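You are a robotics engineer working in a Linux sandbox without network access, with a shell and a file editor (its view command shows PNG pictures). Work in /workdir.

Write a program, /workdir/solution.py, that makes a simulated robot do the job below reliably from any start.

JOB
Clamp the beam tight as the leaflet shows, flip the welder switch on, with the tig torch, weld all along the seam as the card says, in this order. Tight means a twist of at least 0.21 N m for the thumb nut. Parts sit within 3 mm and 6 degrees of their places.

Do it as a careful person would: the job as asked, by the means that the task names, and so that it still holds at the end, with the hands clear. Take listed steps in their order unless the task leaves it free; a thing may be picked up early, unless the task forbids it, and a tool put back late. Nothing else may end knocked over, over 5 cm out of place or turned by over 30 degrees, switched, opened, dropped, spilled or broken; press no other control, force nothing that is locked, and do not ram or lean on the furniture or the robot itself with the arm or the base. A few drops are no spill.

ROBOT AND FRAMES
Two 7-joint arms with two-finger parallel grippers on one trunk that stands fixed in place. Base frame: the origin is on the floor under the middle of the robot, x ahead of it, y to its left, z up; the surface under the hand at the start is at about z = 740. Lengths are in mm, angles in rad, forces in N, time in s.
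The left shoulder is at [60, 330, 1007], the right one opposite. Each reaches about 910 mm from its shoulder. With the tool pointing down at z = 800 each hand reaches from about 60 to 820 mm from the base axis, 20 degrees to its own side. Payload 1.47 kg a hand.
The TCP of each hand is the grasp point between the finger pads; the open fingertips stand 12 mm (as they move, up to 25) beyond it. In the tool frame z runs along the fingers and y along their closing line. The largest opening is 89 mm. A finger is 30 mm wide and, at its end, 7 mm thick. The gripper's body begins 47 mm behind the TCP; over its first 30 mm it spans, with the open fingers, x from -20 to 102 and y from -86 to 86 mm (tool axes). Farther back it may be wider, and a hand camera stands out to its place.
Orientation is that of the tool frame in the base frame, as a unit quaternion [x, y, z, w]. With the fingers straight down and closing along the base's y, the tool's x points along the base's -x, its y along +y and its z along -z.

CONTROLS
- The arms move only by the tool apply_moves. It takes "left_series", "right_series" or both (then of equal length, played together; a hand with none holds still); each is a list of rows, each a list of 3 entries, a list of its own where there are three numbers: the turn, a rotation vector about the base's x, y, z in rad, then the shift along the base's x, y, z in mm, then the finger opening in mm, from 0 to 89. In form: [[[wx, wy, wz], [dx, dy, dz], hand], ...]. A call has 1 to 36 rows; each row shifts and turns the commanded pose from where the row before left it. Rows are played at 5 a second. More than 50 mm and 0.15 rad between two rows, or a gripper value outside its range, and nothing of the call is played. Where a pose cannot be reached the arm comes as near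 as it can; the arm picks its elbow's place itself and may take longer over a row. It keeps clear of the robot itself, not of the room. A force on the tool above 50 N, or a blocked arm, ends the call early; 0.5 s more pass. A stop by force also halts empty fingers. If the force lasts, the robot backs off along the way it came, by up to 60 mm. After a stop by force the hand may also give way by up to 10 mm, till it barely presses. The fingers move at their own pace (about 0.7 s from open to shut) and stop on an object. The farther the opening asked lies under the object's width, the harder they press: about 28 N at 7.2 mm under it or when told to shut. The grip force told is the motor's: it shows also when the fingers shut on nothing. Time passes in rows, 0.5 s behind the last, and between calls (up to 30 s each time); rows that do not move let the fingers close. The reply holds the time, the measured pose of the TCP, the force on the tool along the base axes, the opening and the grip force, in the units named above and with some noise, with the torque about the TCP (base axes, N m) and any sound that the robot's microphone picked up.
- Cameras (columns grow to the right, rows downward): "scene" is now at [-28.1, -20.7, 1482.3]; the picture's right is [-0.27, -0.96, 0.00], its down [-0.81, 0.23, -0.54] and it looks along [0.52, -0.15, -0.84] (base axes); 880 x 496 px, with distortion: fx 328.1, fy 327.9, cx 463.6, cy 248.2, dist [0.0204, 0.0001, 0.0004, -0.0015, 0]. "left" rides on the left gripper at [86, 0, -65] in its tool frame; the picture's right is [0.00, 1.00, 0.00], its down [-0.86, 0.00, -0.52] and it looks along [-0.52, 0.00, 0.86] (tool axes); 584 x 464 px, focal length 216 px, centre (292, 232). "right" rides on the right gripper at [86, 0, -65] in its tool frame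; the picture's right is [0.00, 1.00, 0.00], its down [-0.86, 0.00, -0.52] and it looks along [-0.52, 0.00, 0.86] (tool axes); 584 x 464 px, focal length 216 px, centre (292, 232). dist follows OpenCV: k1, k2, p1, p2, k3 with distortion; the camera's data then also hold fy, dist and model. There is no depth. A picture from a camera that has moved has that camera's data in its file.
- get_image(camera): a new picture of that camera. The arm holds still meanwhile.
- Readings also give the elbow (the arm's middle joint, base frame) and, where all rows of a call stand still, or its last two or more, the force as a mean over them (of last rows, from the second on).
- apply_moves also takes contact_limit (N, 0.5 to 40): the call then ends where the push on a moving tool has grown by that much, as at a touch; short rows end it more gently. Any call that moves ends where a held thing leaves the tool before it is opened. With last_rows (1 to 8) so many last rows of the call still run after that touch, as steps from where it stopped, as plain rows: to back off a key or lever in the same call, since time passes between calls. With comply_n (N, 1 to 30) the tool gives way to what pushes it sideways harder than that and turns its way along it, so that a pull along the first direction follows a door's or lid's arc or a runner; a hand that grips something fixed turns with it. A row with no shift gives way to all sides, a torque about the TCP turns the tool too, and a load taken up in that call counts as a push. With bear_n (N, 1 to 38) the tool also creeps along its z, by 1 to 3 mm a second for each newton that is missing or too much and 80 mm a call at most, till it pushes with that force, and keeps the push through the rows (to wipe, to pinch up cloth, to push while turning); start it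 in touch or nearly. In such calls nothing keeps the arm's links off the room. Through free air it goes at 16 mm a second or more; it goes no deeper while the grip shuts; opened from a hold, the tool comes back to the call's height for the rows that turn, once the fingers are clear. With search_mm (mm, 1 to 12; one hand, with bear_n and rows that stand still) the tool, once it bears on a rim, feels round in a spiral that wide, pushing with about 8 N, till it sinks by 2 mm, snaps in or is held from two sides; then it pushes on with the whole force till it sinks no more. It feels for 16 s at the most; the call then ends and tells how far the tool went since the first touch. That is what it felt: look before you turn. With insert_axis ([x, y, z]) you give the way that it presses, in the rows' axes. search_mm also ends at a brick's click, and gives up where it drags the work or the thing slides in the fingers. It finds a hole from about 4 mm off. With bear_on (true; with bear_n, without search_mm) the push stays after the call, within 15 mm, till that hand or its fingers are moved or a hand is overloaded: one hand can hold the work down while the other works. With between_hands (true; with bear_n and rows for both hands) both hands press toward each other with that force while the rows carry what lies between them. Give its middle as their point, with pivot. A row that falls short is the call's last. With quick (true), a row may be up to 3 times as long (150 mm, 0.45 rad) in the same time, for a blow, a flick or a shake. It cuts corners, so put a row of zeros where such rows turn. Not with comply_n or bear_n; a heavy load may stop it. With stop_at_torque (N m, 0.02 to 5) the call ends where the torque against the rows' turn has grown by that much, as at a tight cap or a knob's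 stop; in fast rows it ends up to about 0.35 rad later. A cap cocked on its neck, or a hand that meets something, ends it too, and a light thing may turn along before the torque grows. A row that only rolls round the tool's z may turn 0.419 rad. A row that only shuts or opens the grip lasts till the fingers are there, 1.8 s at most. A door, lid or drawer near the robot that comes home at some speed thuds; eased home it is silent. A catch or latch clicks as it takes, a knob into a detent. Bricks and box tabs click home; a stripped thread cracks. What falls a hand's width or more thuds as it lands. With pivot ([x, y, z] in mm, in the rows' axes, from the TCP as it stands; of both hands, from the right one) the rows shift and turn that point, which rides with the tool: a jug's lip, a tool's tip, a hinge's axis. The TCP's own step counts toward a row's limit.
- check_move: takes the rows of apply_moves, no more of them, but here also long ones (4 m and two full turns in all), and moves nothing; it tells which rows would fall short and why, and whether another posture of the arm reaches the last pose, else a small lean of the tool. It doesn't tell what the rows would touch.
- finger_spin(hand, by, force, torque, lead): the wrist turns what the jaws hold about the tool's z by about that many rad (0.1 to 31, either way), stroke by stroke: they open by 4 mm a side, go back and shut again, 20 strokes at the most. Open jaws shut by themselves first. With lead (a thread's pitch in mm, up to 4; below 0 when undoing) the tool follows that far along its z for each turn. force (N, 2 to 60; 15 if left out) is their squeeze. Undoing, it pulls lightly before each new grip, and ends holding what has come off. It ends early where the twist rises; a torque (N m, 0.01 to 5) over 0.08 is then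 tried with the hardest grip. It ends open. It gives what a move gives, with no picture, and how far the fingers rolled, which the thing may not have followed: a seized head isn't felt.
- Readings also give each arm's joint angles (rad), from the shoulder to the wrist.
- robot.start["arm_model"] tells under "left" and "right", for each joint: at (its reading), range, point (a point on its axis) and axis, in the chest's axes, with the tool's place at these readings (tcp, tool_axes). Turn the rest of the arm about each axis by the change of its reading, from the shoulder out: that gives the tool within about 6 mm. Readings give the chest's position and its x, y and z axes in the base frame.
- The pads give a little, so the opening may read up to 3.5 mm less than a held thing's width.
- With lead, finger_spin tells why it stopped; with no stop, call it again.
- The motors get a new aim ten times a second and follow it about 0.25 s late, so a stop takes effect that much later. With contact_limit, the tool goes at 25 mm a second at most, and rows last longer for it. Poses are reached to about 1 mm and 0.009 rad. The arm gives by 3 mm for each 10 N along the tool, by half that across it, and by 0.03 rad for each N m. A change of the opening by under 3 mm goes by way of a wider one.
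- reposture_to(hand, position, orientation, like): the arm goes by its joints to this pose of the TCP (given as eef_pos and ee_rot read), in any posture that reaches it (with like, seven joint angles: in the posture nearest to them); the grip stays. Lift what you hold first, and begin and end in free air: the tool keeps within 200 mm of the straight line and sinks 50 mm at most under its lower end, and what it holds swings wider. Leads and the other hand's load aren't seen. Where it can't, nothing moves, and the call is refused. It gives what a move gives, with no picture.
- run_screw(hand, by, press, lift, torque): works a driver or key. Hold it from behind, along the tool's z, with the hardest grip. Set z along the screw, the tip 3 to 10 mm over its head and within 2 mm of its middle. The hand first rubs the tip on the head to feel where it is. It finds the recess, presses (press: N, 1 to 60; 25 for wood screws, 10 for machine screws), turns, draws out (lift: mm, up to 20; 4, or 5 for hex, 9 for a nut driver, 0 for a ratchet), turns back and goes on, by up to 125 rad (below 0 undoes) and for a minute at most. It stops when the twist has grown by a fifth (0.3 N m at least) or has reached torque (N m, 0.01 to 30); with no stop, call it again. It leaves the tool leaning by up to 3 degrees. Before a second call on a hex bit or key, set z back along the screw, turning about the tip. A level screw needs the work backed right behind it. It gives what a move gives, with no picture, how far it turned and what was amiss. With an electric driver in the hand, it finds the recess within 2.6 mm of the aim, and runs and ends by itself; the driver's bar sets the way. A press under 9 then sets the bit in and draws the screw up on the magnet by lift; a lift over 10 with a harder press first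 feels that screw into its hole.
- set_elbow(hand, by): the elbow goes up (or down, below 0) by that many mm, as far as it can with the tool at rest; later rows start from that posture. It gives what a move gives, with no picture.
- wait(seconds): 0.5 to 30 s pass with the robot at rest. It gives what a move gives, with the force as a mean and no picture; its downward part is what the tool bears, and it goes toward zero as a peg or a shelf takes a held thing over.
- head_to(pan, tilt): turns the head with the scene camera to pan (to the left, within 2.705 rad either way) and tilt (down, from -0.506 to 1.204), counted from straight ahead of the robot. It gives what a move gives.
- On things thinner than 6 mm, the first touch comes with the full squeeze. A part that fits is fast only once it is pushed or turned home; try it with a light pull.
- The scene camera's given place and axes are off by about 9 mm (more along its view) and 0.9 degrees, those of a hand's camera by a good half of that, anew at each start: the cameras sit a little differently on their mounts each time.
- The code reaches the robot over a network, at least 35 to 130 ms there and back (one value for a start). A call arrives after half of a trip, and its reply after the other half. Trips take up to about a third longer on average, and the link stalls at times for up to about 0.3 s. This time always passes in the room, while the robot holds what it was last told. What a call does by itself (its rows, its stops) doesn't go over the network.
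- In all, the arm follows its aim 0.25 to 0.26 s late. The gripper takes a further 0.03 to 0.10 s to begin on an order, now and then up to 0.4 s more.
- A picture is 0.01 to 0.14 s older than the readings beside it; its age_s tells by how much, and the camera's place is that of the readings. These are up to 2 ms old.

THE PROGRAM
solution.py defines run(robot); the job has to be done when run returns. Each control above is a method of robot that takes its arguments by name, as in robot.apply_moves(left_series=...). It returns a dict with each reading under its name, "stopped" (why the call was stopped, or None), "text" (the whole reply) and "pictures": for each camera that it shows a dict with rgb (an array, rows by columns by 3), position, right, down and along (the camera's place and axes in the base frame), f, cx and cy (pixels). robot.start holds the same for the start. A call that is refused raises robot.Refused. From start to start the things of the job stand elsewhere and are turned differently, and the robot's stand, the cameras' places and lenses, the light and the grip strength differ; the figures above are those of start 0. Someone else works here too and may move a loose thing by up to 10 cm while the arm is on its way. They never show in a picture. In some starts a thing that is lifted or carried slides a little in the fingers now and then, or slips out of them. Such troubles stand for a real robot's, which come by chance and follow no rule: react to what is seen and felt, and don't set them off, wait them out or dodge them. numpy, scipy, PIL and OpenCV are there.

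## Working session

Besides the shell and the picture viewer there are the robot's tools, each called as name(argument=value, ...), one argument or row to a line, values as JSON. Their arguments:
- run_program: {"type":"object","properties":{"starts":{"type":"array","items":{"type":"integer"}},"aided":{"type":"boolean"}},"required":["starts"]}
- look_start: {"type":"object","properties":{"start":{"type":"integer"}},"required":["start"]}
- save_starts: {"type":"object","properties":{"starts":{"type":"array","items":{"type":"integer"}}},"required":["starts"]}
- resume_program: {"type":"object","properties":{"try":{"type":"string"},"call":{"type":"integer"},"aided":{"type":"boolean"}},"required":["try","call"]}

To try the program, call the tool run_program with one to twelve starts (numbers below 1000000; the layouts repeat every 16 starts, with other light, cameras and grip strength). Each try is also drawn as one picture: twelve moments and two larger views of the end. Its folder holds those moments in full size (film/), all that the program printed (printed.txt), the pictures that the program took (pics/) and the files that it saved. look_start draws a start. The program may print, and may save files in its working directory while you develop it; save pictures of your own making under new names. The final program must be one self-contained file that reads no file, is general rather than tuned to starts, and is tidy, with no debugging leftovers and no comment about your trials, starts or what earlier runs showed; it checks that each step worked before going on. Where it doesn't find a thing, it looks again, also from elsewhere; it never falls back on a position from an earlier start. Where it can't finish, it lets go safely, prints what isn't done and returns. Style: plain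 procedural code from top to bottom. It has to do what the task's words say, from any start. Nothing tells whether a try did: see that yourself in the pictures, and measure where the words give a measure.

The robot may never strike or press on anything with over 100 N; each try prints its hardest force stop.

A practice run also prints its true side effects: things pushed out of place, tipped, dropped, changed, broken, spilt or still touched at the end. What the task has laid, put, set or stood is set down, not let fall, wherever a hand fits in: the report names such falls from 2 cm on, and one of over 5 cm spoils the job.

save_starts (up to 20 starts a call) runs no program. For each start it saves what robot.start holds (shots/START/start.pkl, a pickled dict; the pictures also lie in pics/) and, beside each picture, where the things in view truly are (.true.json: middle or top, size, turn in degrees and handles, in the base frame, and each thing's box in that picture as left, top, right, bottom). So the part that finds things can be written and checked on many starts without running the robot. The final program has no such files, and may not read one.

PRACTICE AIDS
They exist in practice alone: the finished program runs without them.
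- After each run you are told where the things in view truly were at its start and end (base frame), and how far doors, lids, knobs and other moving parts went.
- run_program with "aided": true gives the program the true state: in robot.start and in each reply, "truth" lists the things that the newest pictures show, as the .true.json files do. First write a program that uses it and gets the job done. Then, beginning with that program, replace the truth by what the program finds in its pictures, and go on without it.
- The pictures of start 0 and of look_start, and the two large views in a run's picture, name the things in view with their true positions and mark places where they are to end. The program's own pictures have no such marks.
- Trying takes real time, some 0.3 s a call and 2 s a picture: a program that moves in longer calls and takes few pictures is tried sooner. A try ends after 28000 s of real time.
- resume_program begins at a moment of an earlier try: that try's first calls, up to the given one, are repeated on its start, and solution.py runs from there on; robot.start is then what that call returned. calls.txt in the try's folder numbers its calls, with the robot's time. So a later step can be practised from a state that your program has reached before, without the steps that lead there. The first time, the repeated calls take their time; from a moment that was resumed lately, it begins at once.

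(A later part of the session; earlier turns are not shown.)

```bash
cd /workdir && ls && wc -l src/*.py && cat build.sh && cat src/07*.py
```

```text
__pycache__
build.sh
dev
dump.py
pics
runs
shots
solution.py
src
start0
v
   64 src/01_head.py
   68 src/02_geom.py
   71 src/03_robot.py
  206 src/04_plan.py
  142 src/05_vision.py
  107 src/06_jig.py
  329 src/07_find.py
  365 src/08_handle.py
  233 src/09_finish.py
   40 src/10_run.py
 1625 total
#!/bin/bash
# build.sh [tail files]: joins src/*.py (and any dev tails) into solution.py
cd /workdir; python3 - "$@" <<'P'
import sys,glob
parts=[open(f).read().rstrip()+'\n' for f in sorted(glob.glob('src/[0-9]*.py'))+sys.argv[1:]]
open('solution.py','w').write('\n\n'.join(parts))
P
python3 -m py_compile solution.py && wc -l solution.py
# ---------------------------------------------------------------- finding the parts

def features_of(kind):
    """The convex shapes by whose outlines a thing is known, each with its colour; the main one first."""
    if kind == "tube":
        return [(corners((400, 21, 0)) + 12.5 * UP, "bright")]
    if kind == "nut":
        return [(np.concatenate([ring(14.4, -4.3), ring(14.4, 8.5)]), "red"), (ring(4.2, 8.5), "dark")]
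    if kind == "strap":
        return [(corners(SIZE[kind]), "green"), (ring(4.75, 7), "dark")]
    if kind == "knob":
        return [(np.concatenate([ring(20, 0), ring(20, -8)]), "red")]
    if kind == "torch":
        cup = np.concatenate([ring(5.2, 7.6), ring(7.5, 23.7), ring(7.5, 70)])
        return [(np.concatenate([corners((110, 20, 15)), corners((110, 15, 20))]), "dark"),
                (mapped(pose(TORCH_TIP, (0, -TORCH_RAKE, 0)), cup), "pink")]
    return [(np.concatenate([corners(size) for size in ((50, 25, 20), (50, 23.5, 23.5), (50, 20, 25))]), "dark")]


def fit_outlines(views, features, guess, spreads):
    """Fit the features to the edges of their colours.

    The spreads tell how far the pose may be from the guess: three shifts and three turns, in its own axes.
    Returns the pose, and the share of the main outline in view that has an edge on it.
    """
    scales = np.append(spreads, [0.5] * len(features))

    def placed(values):
        return guess @ pose(*(values * scales)[:6].reshape(2, 3))

    def errors(values, found):
        frame, widening = placed(values), (values * scales)[6:]
        return np.concatenate([edge_errors(view, edges, frame) - widening[k] for k, view, edges in found] + [0.3 * values])

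    values = np.zeros(len(scales))
    for span in (6, 4, 2):
        frame = placed(values)
        found = [(k, view, edges_near(view, *outline(view, shape, frame), frame, colour, span))
                 for k, (shape, colour) in enumerate(features) for view in views]
        for _ in range(4):
            misses = errors(values, found)
            slopes = np.array([errors(values + nudge, found) - misses for nudge in 1e-3 * np.eye(len(values))]) / 1e-3
            weights = 1 / (1 + (4 * misses / span) ** 2)
            weights[-len(values):] = 10
            values -= np.linalg.solve(slopes * weights @ slopes.T, slopes * weights @ misses)
    main = found[:len(views)]
    hits = (np.abs(errors(values, main)[:-len(values)]) < 1).sum()
    return placed(values), hits / max(sum(edges[3] for _, _, edges in main), 20)


def nearest_views(views, place):
    showing = [view for view in views if sampled(view.free, project(view, [place]))[0]]
    return sorted(showing, key=lambda view: length(view.given[:3, 3] - place))[:4]


def fit_part(views, kind, guess):
    """The pose near the guess, at its height, that fits the nearest views best, and how well it does (0 to 1)."""
    views = nearest_views(views, guess[:3, 3])
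    if not views:
        return guess, 0.0
    round_part = kind in ("nut", "knob")
    return fit_outlines(views, features_of(kind), guess, (10, 10, 0, 0, 0, 0 if round_part else 0.6))


def nut_likeness(views, frame):
    """A factor for the score of a nut's outline, from its faces: round a dark hole it is red above, brass below."""
    votes, contrast = 0, 0
    for view in views:
        eye = mapped(inverse(frame), view.given[:3, 3])
        face, hole = (sampled(view.rgb, project(view, mapped(frame, ring(radius, 8.5 if eye[2] > 0 else -4.3))))
                      for radius in (6.3, 2.5))
        votes += eye[2] / length(eye) * ((tint(face, "red") > 0).mean() - 0.5)
        contrast += max(0, 1 - hole[:, 0].mean() / (face[:, 0].mean() + 1)) / len(views)
    return 1 + 1.7 * contrast ** 2 if votes > 0 else 0


def ways_to_lie(kind, propped):
    """How a fallen part may lie other than flat: each way's pose from the flat one, its spreads and a handicap."""
    ways, (roll, pitch) = [], (0, 0.05) if kind == "tube" else (0.5, 0.5)
    for rise, *tilt in ((20, 0, 0), (8, roll, 0), (8, -roll, 0), (12, 0, pitch), (12, 0, -pitch)) if propped else ():
        ways.append((pose(rise * UP, (*tilt, 0)), (10, 10, 10, roll, pitch, 0.5 * (kind != "nut")), 0.15))
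    if kind == "strap":
        ways.append((pose(5 * UP, (math.pi / 2, 0, 0)), (10, 0, 10, 0, 0.5, 0), 0.05))
        ways.append((pose(18 * UP, (0, math.pi / 2, 0)), (3, 10, 10, 0.5, 0.3, 0.3), 0.05))
    if kind == "nut":
        ways.append((pose(turn=(math.pi, 0, 0)), (10, 10, 0, 0, 0, 0), 0))
        for swing in (pose(turn=yaw * UP) for yaw in np.radians(range(0, 360, 30))):
            ways.append((swing @ pose(3.3 * UP, (0.56, 0, 0)), (10, 10, 3, 0, 0.1, 0), 0.05))
            ways.append((swing @ pose(6 * UP, (math.pi / 2, 0, 0)), (10, 0, 10, 0.1, 0.5, 0), 0))
    return ways


def fit_fallen(views, kind, guess):
    """As fit_part, but the part may have turned over, or lie on or against something near, where that fits better."""
    others = np.concatenate([*S.fixtures.values(), *(points_of(part) for part in S.parts if part.done or part.kind != kind)])
    ground = S.jig[2, 3] + ground_height(*in_jig(guess)[:2])
    propped = room_round(kind, guess, others[others[:, 2] > ground + 3]) < 15
    if not propped:
        guess = shifted(guess, (ground + SIZE[kind][2] / 2 - guess[2, 3]) * UP)
    fits, views = [fit_part(views, kind, guess)], nearest_views(views, guess[:3, 3])
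    for way, spreads, handicap in ways_to_lie(kind, propped) if views and (fits[0][1] < 0.85 or kind == "nut") else ():
        frame, score = fit_outlines(views, features_of(kind)[:1], guess @ way, spreads)
        if frame[2, 3] > S.jig[2, 3] + SIZE[kind][2] / 2 - 0.5:
            fits.append((frame, score - handicap))
    if kind == "nut":
        fits = [(frame, score * nut_likeness(views, frame)) for frame, score in fits]
    if kind == "run-off piece":
        fits = [(frame, score * (room_round(kind, frame, others) > -3)) for frame, score in fits]
    frame, score = max(fits, key=lambda fit: fit[1])
    return frame, score if len(views) > 1 else 0.65 * score


def on_bench(places):
    """Whether the places lie on the stretch of bench round the jig, in front of the leaflet and the card."""
    local = mapped(inverse(S.jig), places)
    return (local[..., 0] > -275) & (local[..., 0] < 235) & (np.abs(local[..., 1]) < 590)


def ground_height(x, y):
    """How high over the bench a loose part would rest at these places of the jig's frame."""
    has_beam = sum(part.kind == "tube" and part.done for part in S.parts) == 2
    return np.maximum(PLATE_TOP * ((abs(x) < 72) & (abs(y) < 245)), has_beam * BEAM_TOP * ((abs(x) < 26) & (abs(y) < 226)))


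def map_from_above(views, colour, height):
    """The views laid together as a map, that high over the ground: its cells' places, and how much they have the colour."""
    x, y = np.meshgrid(*[np.arange(-200, 201) * MAP_CELL] * 2)
    places = mapped(S.jig, np.stack([x, y, ground_height(x, y) + height], -1))
    total, weight = np.zeros(x.shape), np.full(x.shape, 1e-3)
    for view in views:
        pixels = project(view, places)
        seen = sampled(view.free, pixels).astype(float)
        if colour in ("bright", "dark"):
            shade = np.log(sampled(cv2.blur(view.rgb[..., 2], (2, 2)), pixels + 0.5) + 30)
            if colour == "dark":
                shade = -np.log(sampled(view.rgb.max(2), pixels) + 30)
            shade -= cv2.blur(shade * seen, (31, 31)) / (cv2.blur(seen, (31, 31)) + 1e-6)
        else:
            shade = sampled(1.0 * mask_of(view, colour), pixels)
        trust = seen * on_bench(places) * (300 / length(places - view.given[:3, 3])).clip(0, 1.3) ** 4
        total, weight = total + trust * shade, weight + trust
    return places, (total / weight).astype(np.float32)


def tube_guesses(views):
    """Poses of the long bright bands on the map."""
    _, shades = map_from_above(views, "bright", 25)
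    middle, bands = len(shades) // 2, []
    for degrees in range(-90, 90, 2):
        swing = cv2.getRotationMatrix2D((middle, middle), degrees, 1)
        shade = cv2.warpAffine(shades, swing, shades.shape)
        top, flank = cv2.blur(shade, (5, 5)), cv2.blur(shade, (5, 1))
        ridge = (top - np.maximum(np.roll(flank, 5, 0), np.roll(flank, -5, 0))).clip(-0.1, 0.15)
        band = uniform_filter1d(ridge, round(SIZE["tube"][0] / MAP_CELL), axis=1)
        for line, column in np.argwhere((band == cv2.dilate(band, np.ones((15, 151)))) & (band > 0.06)):
            x, y = (cv2.invertAffineTransform(swing) @ [column, line, 1] - middle) * MAP_CELL
            guess = on_jig(x, y, ground_height(x, y) + 12.5, math.radians(degrees))
            if on_bench(mapped(guess, corners((340, 0, 0)))).all():
                bands.append((band[line, column], guess))
    return distinct(bands, "tube")[:4]


def snap_to_edges(views, place):
    """How much of a run-off piece's outline can be laid on a dark patch's rim near that place, and at which pose.

    The worst of its two ends and its sides counts.
    """
    shape, best = features_of("run-off piece")[0][0], (0, None)
    shifts, views = filled_box(np.eye(4), (54, 54, 0), 2.5), nearest_views(views, place)
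    for yaw in np.radians(range(0, 180, 10)) if views else ():
        frame, rim, in_view = pose(place, yaw * UP), 0, 0
        for view in views:
            points, normals = outline(view, shape, frame)
            some = np.linspace(0, len(points) - 1, 24).astype(int)
            pixels = project(view, mapped(frame, points[some]) + shifts[:, None])
            across = normals[some] * (1 + 400 / length(view.given[:3, 3] - place))
            inner, outer = (sampled(view.rgb[..., 1], pixels + side * across) for side in (-1, 1))
            seen, stretches = 1.0 * sampled(view.free, pixels), np.trunc(points[some, :1] / 24.9) == [-1, 0, 1]
            rim += (seen * (2.5 * (outer - inner) / (inner + 30)).clip(0, 1)) @ stretches
            in_view += seen @ stretches
        support = (rim / np.maximum(in_view, 5)).min(1)
        if support.max() > best[0]:
            best = support.max(), shifted(frame, shifts[support > support.max() - 0.02].mean(0))
    return best


def small_part_guesses(views, kind):
    """Poses of the spots on the map that stand out most by the part's colour."""
    places, shades = map_from_above(views, features_of(kind)[0][1], SIZE[kind][2] / 2)
    spots = cv2.GaussianBlur(shades, (0, 0), 3.5) - cv2.GaussianBlur(shades, (0, 0), 9)
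    peaks = (spots == cv2.dilate(spots, np.ones((11, 11)))) & (spots > 0.04)
    best = places[peaks][np.argsort(-spots[peaks])[:24]]
    if kind == "run-off piece":
        heels = mapped(S.jig, [(-62, 0, 25), (62, 0, 25)])
        snaps = [snap_to_edges(views, place) for place in best]
        return [frame for support, frame in snaps if support > 0.4 and length(heels - frame[:3, 3]).min() > 25]
    return [pose(place, yaw * UP) for place in best for yaw in np.radians(range(0, 180, 180 if kind == "nut" else 45))]


def overlap(one, other, kind):
    """Whether two poses are too near each other to be those of two parts."""
    offset = mapped(inverse(one), other[:3, 3])
    return abs(offset[1]) < 20 and abs(offset[0]) < max(20, SIZE[kind][0] / 2)


def distinct(scored, kind):
    """The poses of (score, pose) pairs, best first, without those that overlap a better one."""
    kept = []
    for _, frame in sorted(scored, key=lambda pair: -pair[0]):
        if not any(overlap(other, frame, kind) for other in kept):
            kept.append(frame)
    return kept


def sightings(views, kind, fit=fit_part, hints=(), least=0.55):
    """The poses of the parts of that kind that the views show on the jig's side of the torch, best first."""
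    guesses = [*hints, *(tube_guesses(views) if kind == "tube" else small_part_guesses(views, kind))]
    fits = [fit(views, kind, guess) for guess in guesses if in_jig(guess)[1] > in_jig(S.torch.pose)[1] + 20]
    return distinct([(score, frame) for frame, score in fits if score > least], kind)


def nearer_hand(place):
    return min(HANDS, key=lambda hand: length(place - shoulder(hand)) + 200 * S.parked[hand])


def more_views(near=None):
    """Views taken one after another: of the place where a thing was last, then of the whole bench."""
    stations = [] if near is None else [(near, 310, math.pi), (near, 260, math.pi / 2)]
    for heading in (math.pi, math.pi / 2):
        stations += [(on_jig(x, y, 15)[:3, 3], 320, heading)
                     for x, y in ((50, 390), (-150, 0), (-130, 390), (130, 40), (-60, -260))]
    for target, distance, heading in stations:
        yield from look_at(nearer_hand(target), target, distance, yaw_of(S.jig) + heading)


def search(what, finder, views, near=None):
    """What the finder makes of the views; while that is nothing, views from elsewhere are added to them."""
    found, further = finder(views) if views else None, more_views(near)
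    while found is None:
        views.append(next(further, None))
        if views[-1] is None:
            raise RuntimeError(f"{what} can't be found")
        found = finder(views)
    return found


def find_pair(views, kind):
    found = sightings(views, kind)
    return found[:2] if len(found) >= 2 else None


def find_again(part):
    """Look for a part that isn't where it was thought to be, with its twin blanked out of the views.

    With each view it may lie farther off; and where its colour gives it away, its outline may fit worse.
    """
    kind = part.kind
    twin = next(other for other in S.parts if other.kind == kind and other is not part)
    last = part.pose[:3, 3] * [1, 1, 0] + (S.jig[2, 3] + 15) * UP
    as_left = pose(part.pose[:3, 3], yaw_of(part.pose) * UP)

    def finder(views):
        blank_out(views[-1], mapped(twin.pose, corners(SIZE[kind])))
        reach = 200 if kind == "tube" else 140 * len(views)
        least = max(0.25, 0.7 - 0.1 * len(views)) if kind in ("strap", "nut") else 0.55
        for frame in sightings(views, kind, fit_fallen, [as_left], least) if len(views) > 1 else ():
            if length(frame[:3, 3] - last) < reach and not overlap(twin.pose, frame, kind):
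                return frame
        return None

    part.pose = search(f"a {kind}", finder, [], last)


def find_switch(views):
    """The pose of the red disc under the switch's bar, known by the yellow box all round it."""
    guesses = []
    for view in views:
        for place in on_level(view, blobs(mask_of(view, "red"), 80), KNOB_FOOT + 5):
            box = sampled(view.rgb, project(view, ring(33, -9) + place))
            if on_bench(place) and (tint(box, "yellow") > 0).mean() > 0.5:
                guesses.append((-length(view.given[:3, 3] - place), pose(place - 5 * UP)))
    fits = [fit_part(views, "knob", guess) for guess in distinct(guesses, "nut")]
    return next((frame for frame, score in fits if score > 0.35), None)


def find_torch(views):
    """The pose of the torch, known by its pink cup and the dark handle that leads from it over the yellow rest."""
    cup = mapped(pose(TORCH_TIP, (0, -TORCH_RAKE, 0)), 17 * UP)
    handle, guesses = np.outer(np.arange(-48, 49, 4), [1, 0, 0]), []
    for view in views:
        places = on_level(view, blobs(mask_of(view, "pink"), 25), TORCH_REST + cup[2])
        dark = cv2.blur((view.rgb.max(2) < 0.8 * np.median(view.rgb[:280].max(2))) * 1.0 * view.free, (15, 15))
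        yellow = cv2.blur(1.0 * mask_of(view, "yellow"), (15, 15))
        for place in places[on_bench(places)]:
            options = [pose(place, yaw * UP) @ pose(-cup) for yaw in np.radians(np.arange(360))]
            lines = np.array([mapped(option, handle) for option in options])
            scores = sampled(dark, project(view, lines)).mean(1) * sampled(yellow, project(view, lines - 73 * UP)).mean(1)
            if scores.max() > 0.15:
                guesses.append(options[scores.argmax()])
    fits = [fit_part(views, "torch", guess) for guess in guesses]
    frame, score = max(fits, key=lambda fit: fit[1], default=(None, 0))
    return frame if score > 0.55 else None


def set_switch(knob):
    S.switch = SimpleNamespace(kind="switch", pose=shifted(knob, SIZE["switch"][2] / 2 * UP), done=False)
    S.parts.append(S.switch)
    S.fixtures["switch box"] = filled_box(shifted(knob, -26 * UP), (96, 84, 44))


def set_torch(frame):
    S.torch = SimpleNamespace(kind="torch", pose=frame, done=False)
    S.parts.append(S.torch)
    S.fixtures["torch rest"] = np.concatenate([filled_box(frame @ pose((x, 0, -37)), (6, 30, 78)) for x in (-48, 48)])


def survey():
    """Find the jig, the welder's switch, the torch and the eight loose parts."""
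    find_jig()
    views = []
    calibrate("right", views)
    views += look_at("right", on_jig(-120, -400, 60)[:3, 3], 240, yaw_of(S.jig) + math.pi)
    set_switch(search("the welder's switch", find_switch, views))
    set_torch(search("the torch", find_torch, views))
    calibrate("left", views)
    views += look_at("left", on_jig(50, 390, 15)[:3, 3], 320, yaw_of(S.jig) + math.pi)
    for kind in ("nut", "strap", "run-off piece", "tube"):
        pair = search(f"the second {kind}", lambda views, kind=kind: find_pair(views, kind), views)
        S.parts += [SimpleNamespace(kind=kind, pose=frame, first_pose=frame, done=False) for frame in pair]
```

```bash
cd /workdir && cat dev/t.py && cat dev/t2.py && cat dev/tlean.py && cat dev/drop.py && cat dev/sub.py
```

```text
import lib
from tlean import *
for run,starts in eval(sys.argv[1]):
  seen=set()
  for s,part,V in episodes(run,starts):
    if len(sys.argv)>2 and part.kind not in sys.argv[2]: continue
    t=true_of(part,V)
    if not t or tuple(np.round(t['centre'])) in seen: continue
    seen.add(tuple(np.round(t['centre'])))
    used=[]
    def mv(near=None):
        for v in V[:5]: used.append(v); yield v
    lib.more_views=mv; t0=time.time(); last=in_jig(part.pose)
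    try: find_again(part); r=str(in_jig(part.pose).round())+' tilt %.0f'%np.degrees(np.arccos(min(1,part.pose[2,2])))
    except RuntimeError as e: r='LOST'
    if r=='LOST' or length(part.pose[:3,3]-t['centre'])>2.5 or part.pose[2,2]<0.99999 or len(used)>2: print(run,s,V[0].n,part.kind,'last',last.round(),'true',t and in_jig(tpose(t)).round(),'->',r,'err %.0f'%length(part.pose[:3,3]-t['centre']),len(used),'%.1fs'%(time.time()-t0),flush=True)
import lib
from tlean import *
for run,s0,n0 in eval(sys.argv[1]):
  for s,part,V in episodes(run,[s0]):
    if V[0].n!=n0: continue
    t=true_of(part,V); T=tpose(t)
    lib.more_views=lambda near=None: iter(V)
    try: find_again(part)
    except RuntimeError: print(s,n0,'LOST'); break
    if not hasattr(part,'first_pose'): part.first_pose=on_jig(0,400,SIZE[part.kind][2]/2)
    t0=time.time(); p=plan_rescue(part)
    lean=lambda f: round(np.degrees(np.arccos(-f[2,2].clip(-1,1))))
    print(run,s,n0,part.kind,in_jig(T).round(),in_jig(part.pose).round(),part.pose[2,:3],'cost %.1f'%p.cost,*((p.hand,'open',round(p.opening),'lean',lean(p.source@p.grasp),lean(p.target@p.grasp),'left',180-lean(p.target)) if p.cost<1e9 else ()),'%.0fs'%(time.time()-t0),flush=True)
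    break
from lib import *
def episodes(run,starts):
    for s in starts:
        cur=[]
        for n,st in stacks((run,s))+[(0,[])]:
            if 'find_again' in st: cur.append(n)
            elif cur:
                V=[loadv((run,s),k) for k in cur]; grp=[[V[0]]]
                for a,b in zip(V,V[1:]):
                    if all(np.allclose(p['pose'],q['pose']) for p,q in zip(a.d['parts'],b.d['parts'])): grp[-1].append(b)
                    else: grp.append([b])
                log=[(float(l.split()[0]),l) for l in open(rundir((run,s))+'/log.txt') if 'plan_next_move' in l]
                for g in grp:
                    l=[l for t,l in log if t<g[0].d['time']][-1]; kind=l.split('{')[1].split(' <')[0]
                    setparts(g[0]); S.mount=g[0].d['mount']; e=eye_of(g[0]); c=e[:3,3]+310*(pose(turn=(0,0,0))[:3,:3]@e[:3,2])
                    part=min([p for p in S.parts if p.kind==kind and not p.done],key=lambda p:length(project(g[0],p.pose[:3,3]*[1,1,0]+755*UP)-[292,170]))
                    yield s,part,g
                cur=[]
def true_of(part,V):
    twin=next(o for o in S.parts if o.kind==part.kind and o is not part)
    T=[t for v in V for t in v.truth or [] if KIND.get(t['name'])==part.kind and length(np.array(t['centre'])-twin.pose[:3,3])>9]
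    return T[0] if T else None
if __name__=='__main__':
  seen=set()
  for s,part,V in episodes(15,[0,1,2,4,6,9,10,11]):
    t=true_of(part,V)
    if not t or part.kind=='tube' or tuple(t['centre']) in seen: continue
    seen.add(tuple(t['centre'])); T=tpose(t); x,y,z=in_jig(T); k=part.kind
    g=on_jig(x,y,ground_height(x,y)+SIZE[k][2]/2,yaw_of(T)); f,sc=fit_part(V[:2],k,g); t0=time.time()
    fits=[fit_outlines(V[:2],features_of(k),f@pose(r*UP,(a,b,0)),(10,10,10,.5,.5,.5*(k!='nut')),(6,4,2)) for r,a,b in ((0,0,0),(20,0,0),(8,.5,0),(8,-.5,0),(12,0,.5),(12,0,-.5))]
    F,SC=max(fits,key=lambda f:f[1])
    print(s,k,in_jig(T).round(),'dz %.0f'%(T[2,3]-g[2,3]),'flat %.2f'%sc,'free',np.array([f[1] for f in fits]),(F-T)[:3,3].round(),'tilt %.0f'%np.degrees(np.arccos(F[2,2])),'%.1fs'%(time.time()-t0))
_play = play
DROP = SimpleNamespace(rng=None, done=[])
def play(hand, poses, **k):
    if D.stack and D.stack[-1] == 'carry' and len(poses) > 1 and sum(p is S.held.part for p in DROP.done) < DROPS.get(S.held.part.kind, 0):
        DROP.rng = DROP.rng or np.random.default_rng(int(abs(sum(S.now['left_wrist_force']) * 1000 + S.now['time'] * 10)))
        DROP.done.append(S.held.part)
        way = [S.aim[hand]] + list(poses) + [poses[-1]] * 5
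        i = int(DROP.rng.integers(0, len(poses) + 1))
        rows = [row(*step_between(a, b), 0 if j < i else 50) for j, (a, b) in enumerate(zip(way[:i + 5], way[1:]))]
        command("apply_moves", **{hand + "_series": rows[:36]})
        S.aim[hand] = tool(hand)
        command("wait", seconds=1.0)
        say('DROP', S.held.part.kind, i, len(poses), held_pose(S.held))
        return False
    return _play(hand, poses, **k)
DROPS = {'run-off piece': 1, 'tube': 1, 'strap': 1, 'nut': 1}
def trial(robot):
    begin(robot)
    try: survey(); lay_in_parts(); print('LAID IN')
    except RuntimeError as e: print('FAILED', e)
    stand_clear()
def sub(f,a,b,n=1):
    import glob
    if not f.endswith('.py'): f=glob.glob(f'/workdir/src/{f}*.py')[0]
    s=open(f).read(); assert a in s,('MISSING',f,a[:80]); assert n==0 or s.count(a)==n,('COUNT',s.count(a),a[:80]); open(f,'w').write(s.replace(a,b))
def put(f,name,text):
    import glob,re
    f=glob.glob(f'/workdir/src/{f}*.py')[0]; s=open(f).read()
    m=re.search(r'^def %s\(.*?(?=\n\n\n|\Z)'%name,s,re.S|re.M); assert m,name
    open(f,'w').write(s[:m.start()]+text.strip('\n')+(s[m.end():] or '\n') if text else s[:m.start()]+s[m.end():].lstrip('\n'))
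```

```bash
cd /workdir && cat src/01*.py src/02*.py src/03*.py src/04*.py
```

```text
"""Clamp the beam in its jig, switch the welder on and TIG-weld the seam.

Lengths are in mm and angles in rad; a pose is a 4 x 4 matrix. The jig's frame has its
origin on the bench under the jig's middle, y along the beam to the left and z up.
A part's frame has its origin in the part's middle, x along its length and z up.
"""
import itertools
import math
from types import SimpleNamespace

import cv2
import numpy as np
from scipy.ndimage import gaussian_filter1d, map_coordinates, maximum_filter1d, uniform_filter1d
from scipy.optimize import least_squares
from scipy.spatial.transform import Rotation

HANDS = ("left", "right")
OTHER = {"left": "right", "right": "left"}
SIDE = {"left": 1, "right": -1}
UP = np.array([0.0, 0.0, 1.0])
UNTURNED = np.eye(4)
FINGERS_DOWN = np.diag([-1.0, 1.0, -1.0, 1.0])
WIDE_OPEN = 89.0
CAMERA_ON_TOOL = np.array([[0, -0.856, -0.517, 86], [1, 0, 0, 0], [0, -0.517, 0.856, -65], [0, 0, 0, 1]])
BENCH_HEIGHT = 740.0
MAP_CELL = 3.0

# The jig: heights, and its blue locators as (x, y, half length in x, half length in y).
PLATE_TOP = 12.0
BEAM_TOP = 37.0
STRAP_TOP = 51.0
THREAD_START = 58.0
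STUD_TOP = 65.0
STUD_X = 42.0
THREAD_PITCH = 1.25
LOCATORS = ([(x, y, 7.1, 14.1) for x in (-32.57, 32.57) for y in (-120, 120)]
            + [(x, y, 7.1, 9.1) for x in (-32.57, 32.57) for y in (-212.8, 212.8)]
            + [(0, y, 14.1, 7.05) for y in (-232.95, 232.95)])

# The things to be gripped: their size, and how far the fingertips reach down from the top.
SIZE = {"run-off piece": (50, 25, 25), "tube": (400, 25, 25), "strap": (50, 24, 14), "nut": (29, 29, 17),
        "switch": (40, 12, 20), "torch": (110, 20, 20)}
GRIP_DEPTH = {"run-off piece": 10.5, "tube": 11.5, "strap": 11.0, "nut": 14.0, "switch": 16.0, "torch": 19.0}
TUBE_WEIGHT = 4.2

# The torch, from the middle of its handle: the handle's rear edge, the electrode's tip and the way it points.
HANDLE_REAR = -56.0
TORCH_TIP = np.array([107.5, 0.0, -57.3])
TORCH_RAKE = math.radians(15)

# Heights over the bench: the torch's handle in its rest, and the foot of the switch's bar.
TORCH_REST = 76.0
KNOB_FOOT = 48.0

# The job's measures: torques in N m (tight is 0.21), the seam's half length, and the arc's length and speeds.
FULL_TORQUE = 0.42
LEAST_TORQUE = 0.27
SEAM_END = 200.0
ARC_LENGTH = 3.5
STARTING_SPEED = 4.6
WELDING_SPEED = 5.95

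# What is known of the robot and the bench; run() fills it in.
S = SimpleNamespace()
# ---------------------------------------------------------------- geometry

def pose(place=(0, 0, 0), turn=(0, 0, 0)):
    result = np.eye(4)
    result[:3, :3] = cv2.Rodrigues(np.array(turn, float))[0]
    result[:3, 3] = place
    return result


def inverse(frame):
    return np.linalg.inv(frame)


def length(vectors):
    return np.linalg.norm(vectors, axis=-1)


def mapped(frame, points):
    return np.asarray(points, float) @ frame[:3, :3].T + frame[:3, 3]


def shifted(frame, by):
    return pose(by) @ frame


def turned(frame, turn, about):
    return pose(about, turn) @ pose(-about) @ frame


def step_between(start, end):
    """The shift and the turn, in the base's axes, that lead from one pose to another."""
    return end[:3, 3] - start[:3, 3], Rotation.from_matrix(end[:3, :3] @ start[:3, :3].T).as_rotvec()


def stepped(frame, shift, turn):
    return shifted(turned(frame, turn, frame[:3, 3]), shift)


def yaw_of(frame):
    return math.atan2(frame[1, 0], frame[0, 0])


def wrapped(angle, period=2 * math.pi):
    return (angle + period / 2) % period - period / 2


def on_jig(x, y, z, yaw=0.0):
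    return S.jig @ pose((x, y, z), yaw * UP)


def in_jig(frame):
    """The place of a pose in the jig's frame."""
    return mapped(inverse(S.jig), frame[:3, 3])


def corners(size):
    return np.array(list(itertools.product((-0.5, 0.5), repeat=3))) * size


def ring(radius, z, count=24):
    angles = np.arange(count) * 2 * math.pi / count
    return np.c_[radius * np.cos(angles), radius * np.sin(angles), np.full(count, z)]


def filled_box(frame, size, spacing=9.0):
    """Points all through a box."""
    axes = [np.linspace(-side / 2, side / 2, math.ceil(side / spacing) + 1) for side in size]
    return mapped(frame, np.stack(np.meshgrid(*axes), -1).reshape(-1, 3))
# ---------------------------------------------------------------- readings and simple moves

def command(name, **arguments):
    S.now = getattr(S.robot, name)(**arguments)
    return S.now


def tool_reading(hand):
    return pose(S.now[hand + "_eef_pos"], Rotation.from_quat(S.now[hand + "_ee_rot"]).as_rotvec())


def tool(hand):
    """The tool's pose, its axes brought into line with those last given for its camera."""
    return stepped(tool_reading(hand), 0 * UP, S.bias[hand])


def width(hand):
    return S.now[hand + "_grip_width"]


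def joints(hand):
    return np.array(S.now[hand + "_joint angles"], float)


def force(hand):
    return np.array(S.now[hand + "_wrist_force"], float)


def finger_length(opening):
    """How far the fingertips stand beyond the TCP: the links swing forward as they close."""
    return 12 + 55 * (math.sqrt(1 - ((opening / 2 - 9) / 55) ** 2) - math.cos(0.70))


def row(shift, turn, opening):
    return [[float(v) for v in turn], [float(v) for v in shift], float(opening)]


def fell_short():
    return "out of reach" in S.now["text"]


def play(hand, poses, step=45.0, turn_step=0.14, **options):
    """Move the tool through the poses. True if it came all the way."""
    rows, ends, at = [], [], S.aim[hand]
    for goal in poses:
        shift, turn = step_between(at, goal)
        count = max(1, math.ceil(length(shift) / step), math.ceil(length(turn) / turn_step))
        rows += [row(shift / count, turn / count, S.opening[hand])] * count
        at = goal
    for first in range(0, len(rows), 36):
        command("apply_moves", **{hand + "_series": rows[first:first + 36]}, **options)
        if S.now["stopped"] or fell_short():
            S.aim[hand] = tool(hand)
            return False
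    shift, turn = step_between(at, tool(hand))
    S.aim[hand] = stepped(at, 0.3 * shift, 0.3 * turn)
    return True


def feel(hand, shift, limit, speed=8.0):
    """Go straight on till the force has grown by the limit. True if something was touched."""
    start, direction = S.aim[hand], shift / length(shift)
    if play(hand, [shifted(start, shift)], step=speed / 5, contact_limit=limit):
        return False
    S.aim[hand] = shifted(start, direction * (direction @ (tool(hand)[:3, 3] - start[:3, 3])))
    return bool(S.now["stopped"])


def grip(hand, opening):
    S.opening[hand] = opening
    command("apply_moves", **{hand + "_series": [row(0 * UP, 0 * UP, opening)]})
# ---------------------------------------------------------------- reach and clearance

def shoulder(hand):
    return np.array(S.arm[hand]["point"][0]) + S.chest


def bearing(hand, places):
    away = np.asarray(places) - shoulder(hand)
    return np.arctan2(away[..., 1], away[..., 0])


def arm_chain(hand, angles):
    """For rows of joint angles: the tool's poses, and a point and the axis of each joint."""
    arm = S.arm[hand]
    link = np.tile(pose(S.chest), (len(angles), 1, 1))
    points, axes = [], []
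    for joint in range(7):
        point, axis = np.array(arm["point"][joint]), np.array(arm["axis"][joint])
        points.append(link[:, :3, :3] @ point + link[:, :3, 3])
        axes.append(link[:, :3, :3] @ axis)
        swing = np.tile(np.eye(4), (len(angles), 1, 1))
        swing[:, :3, :3] = Rotation.from_rotvec(np.outer(angles[:, joint] - arm["at"][joint], axis)).as_matrix()
        swing[:, :3, 3] = point - swing[:, :3, :3] @ point
        link = link @ swing
    at_rest = pose(arm["tcp"])
    at_rest[:3, :3] = np.array(arm["tool_axes"]).T
    return link @ at_rest, np.stack(points, 1), np.stack(axes, 1)


def postures(hand, goals):
    """Elbow-up joint angles for each pose, and a cost that is infinite where they don't reach it."""
    goals = np.array(goals).reshape(-1, 4, 4)
    angles = np.tile([0, 0.3, 0, 1.9, 0, 1.0, 0], (len(goals), 1))
    angles[:, 0] = S.arm[hand]["axis"][0][2] * bearing(hand, goals[:, :3, 3] - 247 * goals[:, :3, 2])
    free = [0, 1, 3, 4, 5]
    for _ in range(22):
        reached, points, axes = arm_chain(hand, angles)
        error = np.c_[(goals - reached)[:, :3, 3] / 300, (goals - reached)[:, :3, 2]]
        slopes = np.concatenate([np.cross(axes, reached[:, None, :3, 3] - points) / 300,
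                                 np.cross(axes, reached[:, None, :3, 2])], 2)[:, free]
        change = np.linalg.solve(slopes @ slopes.transpose(0, 2, 1) + 1e-3 * np.eye(5), slopes @ error[..., None])
        angles[:, free] += change[..., 0] / np.maximum(1, np.abs(change).max(1) / 0.35)
    twist = (np.cross(reached[:, :3, 0], goals[:, :3, 0]) * axes[:, 6]).sum(1)
    angles[:, 6] = np.arctan2(twist, (reached[:, :3, 0] * goals[:, :3, 0]).sum(1))
    stretch = length(points[:, 5] - points[:, 0])
    limits = np.array(S.arm[hand]["range"])
    good = ((length(error) < 3e-3) & (stretch < 641) & (stretch > 175) & (angles[:, 5] > 0.2)
            & (np.abs(angles[:, 6]) < 2.8) & (angles > limits[:, 0] + 0.06).all(1) & (angles < limits[:, 1] - 0.06).all(1))
    excess = np.c_[(stretch - 600) / 25, (245 - stretch) / 50, (np.abs(angles[:, 6]) - 2.2) / 0.5,
                   (np.abs(angles[:, 4]) - 0.7) / 0.6, (0.45 - angles[:, 5]) / 0.15]
    return angles, np.where(good, (np.maximum(excess, 0) ** 2).sum(1) + 0.02 * np.abs(angles[:, 6]), np.inf)


def hand_boxes(opening):
    """One half (y >= 0) of the gripper as boxes in the tool frame: low corners, high corners."""
    pad, tip = opening / 2, finger_length(opening)
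    boxes = np.array([[-15, pad, tip - 21, 15, pad + 7, tip],
                      [-15, pad, tip - 38, 15, pad + 14, tip - 21],
                      [-18, pad, -47, 18, pad + 30, tip - 38],
                      [-20, 0, -77, 40, pad + 42, -47],
                      [40, 0, -77, 102, 30, -47],
                      [-42, 0, -250, 102, 66, -77]])
    return boxes[:, :3], boxes[:, 3:]


def body(kind):
    """The boxes that a thing fills, each as its middle and its size."""
    if kind == "torch":
        return np.array([[(0, 0, 0), (170, 20, 20)], [(94, 0, -12), (32, 16, 91)]], float)
    return np.array([[(0, 0, 0), SIZE[kind]]], float)


def points_of(part):
    return np.concatenate([filled_box(part.pose @ pose(middle), size) for middle, size in body(part.kind)])


def obstacles(ignored=None):
    """Points of everything on the bench but the given part."""
    return np.concatenate(list(S.fixtures.values()) + [points_of(part) for part in S.parts if part is not ignored])


def gap_to_box(points, low, high):
    outside = np.maximum(low - points, points - high)
    return (length(np.maximum(outside, 0)) + np.minimum(outside.max(1), 0)).min(initial=99.0)


def clearance(goal, opening, points):
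    """The least distance between the gripper at that pose and the points."""
    local = (points - goal[:3, 3]) @ goal[:3, :3]
    local[:, 1] = np.abs(local[:, 1])
    local = local[(local[:, 1] < 140) & (local[:, 2] < 80) & (np.abs(local[:, 0] - 30) < 125)]
    return min(gap_to_box(local, low, high) for low, high in zip(*hand_boxes(opening)))


def room_round(kind, frame, points):
    """The least distance between a thing at that pose and the points."""
    local = mapped(inverse(frame), points)
    return min(gap_to_box(local, middle - size / 2, middle + size / 2) for middle, size in body(kind))


def off_bench(goals, opening):
    """Whether the hand at each pose comes from above and keeps off the bench; only the fingertips may come close."""
    low, high = hand_boxes(opening)
    low[:, 1] = -high[:, 1]
    upward = np.array(goals)[:, None, 2]
    heights = upward[..., 3] + np.minimum(low * upward[..., :3], high * upward[..., :3]).sum(2) - S.jig[2, 3]
    return (heights > [0, 3, 6, 6, 6, 6]).all(1) & (upward[:, 0, 2] < -0.55)


def pose_costs(hand, goals, opening, points, room):
    """How awkward each pose is: for the arm, and for want of that much room round the gripper."""
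    costs = np.where(off_bench(goals, opening), postures(hand, goals)[1], np.inf)
    for index in np.flatnonzero(np.isfinite(costs)):
        gap = clearance(goals[index], opening, points)
        costs[index] += 3 * max(0, 1 - gap / room) ** 2 + 4 * (gap < 0) if gap > -3 else np.inf
    return costs


def lean_and_heading(frame):
    """A tool pose as its lean from straight down (a rotation vector) and its turn about the vertical."""
    axis = np.cross(-UP, frame[:3, 2])
    lean = axis * math.atan2(length(axis), -frame[2, 2]) / max(length(axis), 1e-9)
    return lean, yaw_of(pose(turn=-lean) @ frame @ FINGERS_DOWN)


def winding(hand, frames, rolls):
    """The hand's heading at these poses and wrist angles, counted on over full turns (up to a constant)."""
    return bearing(hand, frames[..., :3, 3]) - np.dot(S.arm[hand]["axis"][6], S.arm[hand]["tool_axes"][2]) * rolls


def way_between(hand, start, end):
    """Poses from start to end that turn the hand the way round that its wrist allows."""
    (lean_a, heading_a), (lean_b, heading_b) = lean_and_heading(start), lean_and_heading(end)
    rolls = postures(hand, [start, end])[0][:, 6]
    rolls[0] = joints(hand)[6] + wrapped(rolls[0] - joints(hand)[6])
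    rough = np.diff(winding(hand, np.array([start, end]), rolls))[0]
    spin = rough + wrapped(heading_b - heading_a - rough)
    shift = end[:3, 3] - start[:3, 3]
    count = max(1, math.ceil(length(shift) / 30), math.ceil((abs(spin) + length(lean_b - lean_a)) / 0.135))
    return [pose(start[:3, 3] + share * shift, lean_a + share * (lean_b - lean_a))
            @ pose(turn=(heading_a + share * spin) * UP) @ FINGERS_DOWN for share in np.arange(1, count + 1) / count]


def raised(hand, frame, height):
    """The pose lifted to at least that height over the bench, and drawn in as far as the arm needs."""
    lifted = shifted(frame, max(0, S.jig[2, 3] + height - frame[2, 3]) * UP)
    angle = bearing(hand, frame[:3, 3])
    pulls = np.arange(0, 120, 8)
    options = [shifted(lifted, -pull * np.array([math.cos(angle), math.sin(angle), 0])) for pull in pulls]
    return options[np.argmin(postures(hand, options)[1] + pulls / 10)]


# ---------------------------------------------------------------- longer moves

def swing_to(hand, goal):
    """Go by the joints to a pose in free air, ending with the elbow up. True if the robot did."""
    try:
        command("reposture_to", hand=hand, position=goal[:3, 3].tolist(), like=postures(hand, goal)[0][0].tolist(),
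                orientation=Rotation.from_matrix(goal[:3, :3]).as_quat().tolist())
    except S.robot.Refused:
        return False
    S.aim[hand] = tool(hand)
    return not S.now["stopped"]


def travel(hand, goal, opening):
    """Take the empty hand to a pose over the bench, where it has that opening. True if it got there."""
    park(OTHER[hand])
    was_parked, S.parked[hand] = S.parked[hand], False
    direct, points = way_between(hand, S.aim[hand], goal), obstacles()
    if (not was_parked and len(direct) <= 12 and abs(joints(hand)[2]) < 0.6 and np.isfinite(postures(hand, direct)[1]).all()
            and min(clearance(frame, gap, points) for frame in direct for gap in (width(hand), opening)) > 15):
        S.opening[hand] = opening
        if play(hand, direct):
            return True
    height = 340 if was_parked else 190
    play(hand, [raised(hand, S.aim[hand], height)])
    above = raised(hand, goal, height)
    S.opening[hand] = opening
    return (swing_to(hand, above) or play(hand, way_between(hand, S.aim[hand], above))) and play(hand, [goal])


def park(hand):
    """Take the empty hand up and out to its own side."""
    if S.parked[hand]:
        return
    play(hand, [raised(hand, S.aim[hand], 340)])
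    angle = 1.2 * SIDE[hand]
    place = shoulder(hand) + [400 * math.cos(angle), 400 * math.sin(angle), 100]
    aside = pose(place, (angle + math.pi) * UP) @ FINGERS_DOWN
    if not (swing_to(hand, aside) or play(hand, way_between(hand, S.aim[hand], aside))):
        raise RuntimeError(f"the {hand} arm can't be taken aside")
    S.parked[hand] = True


def viewpoint(hand, target, distance, heading):
    """A pose the arm can take from which its camera has the target well in view, or None."""
    upright = pose(turn=heading * UP) @ FINGERS_DOWN
    eye = target - distance * np.array([0.26 * math.cos(heading), 0.26 * math.sin(heading), -0.966])
    upright[:3, 3] = eye - upright[:3, :3] @ CAMERA_ON_TOOL[:3, 3]
    angle = bearing(hand, target)
    inward = np.array([math.sin(angle), -math.cos(angle), 0])
    changes = np.array(list(itertools.product(np.arange(-0.3, 0.8, 0.1), (0, -0.4, 0.4, -0.8, 0.8))))
    options = [turned(turned(upright, spin * UP, target), lean * inward, target) for lean, spin in changes]
    costs = pose_costs(hand, options, WIDE_OPEN, obstacles(), 45) + np.abs(changes) @ [2, 1]
    return options[costs.argmin()] if costs.min() < 6 else None
```

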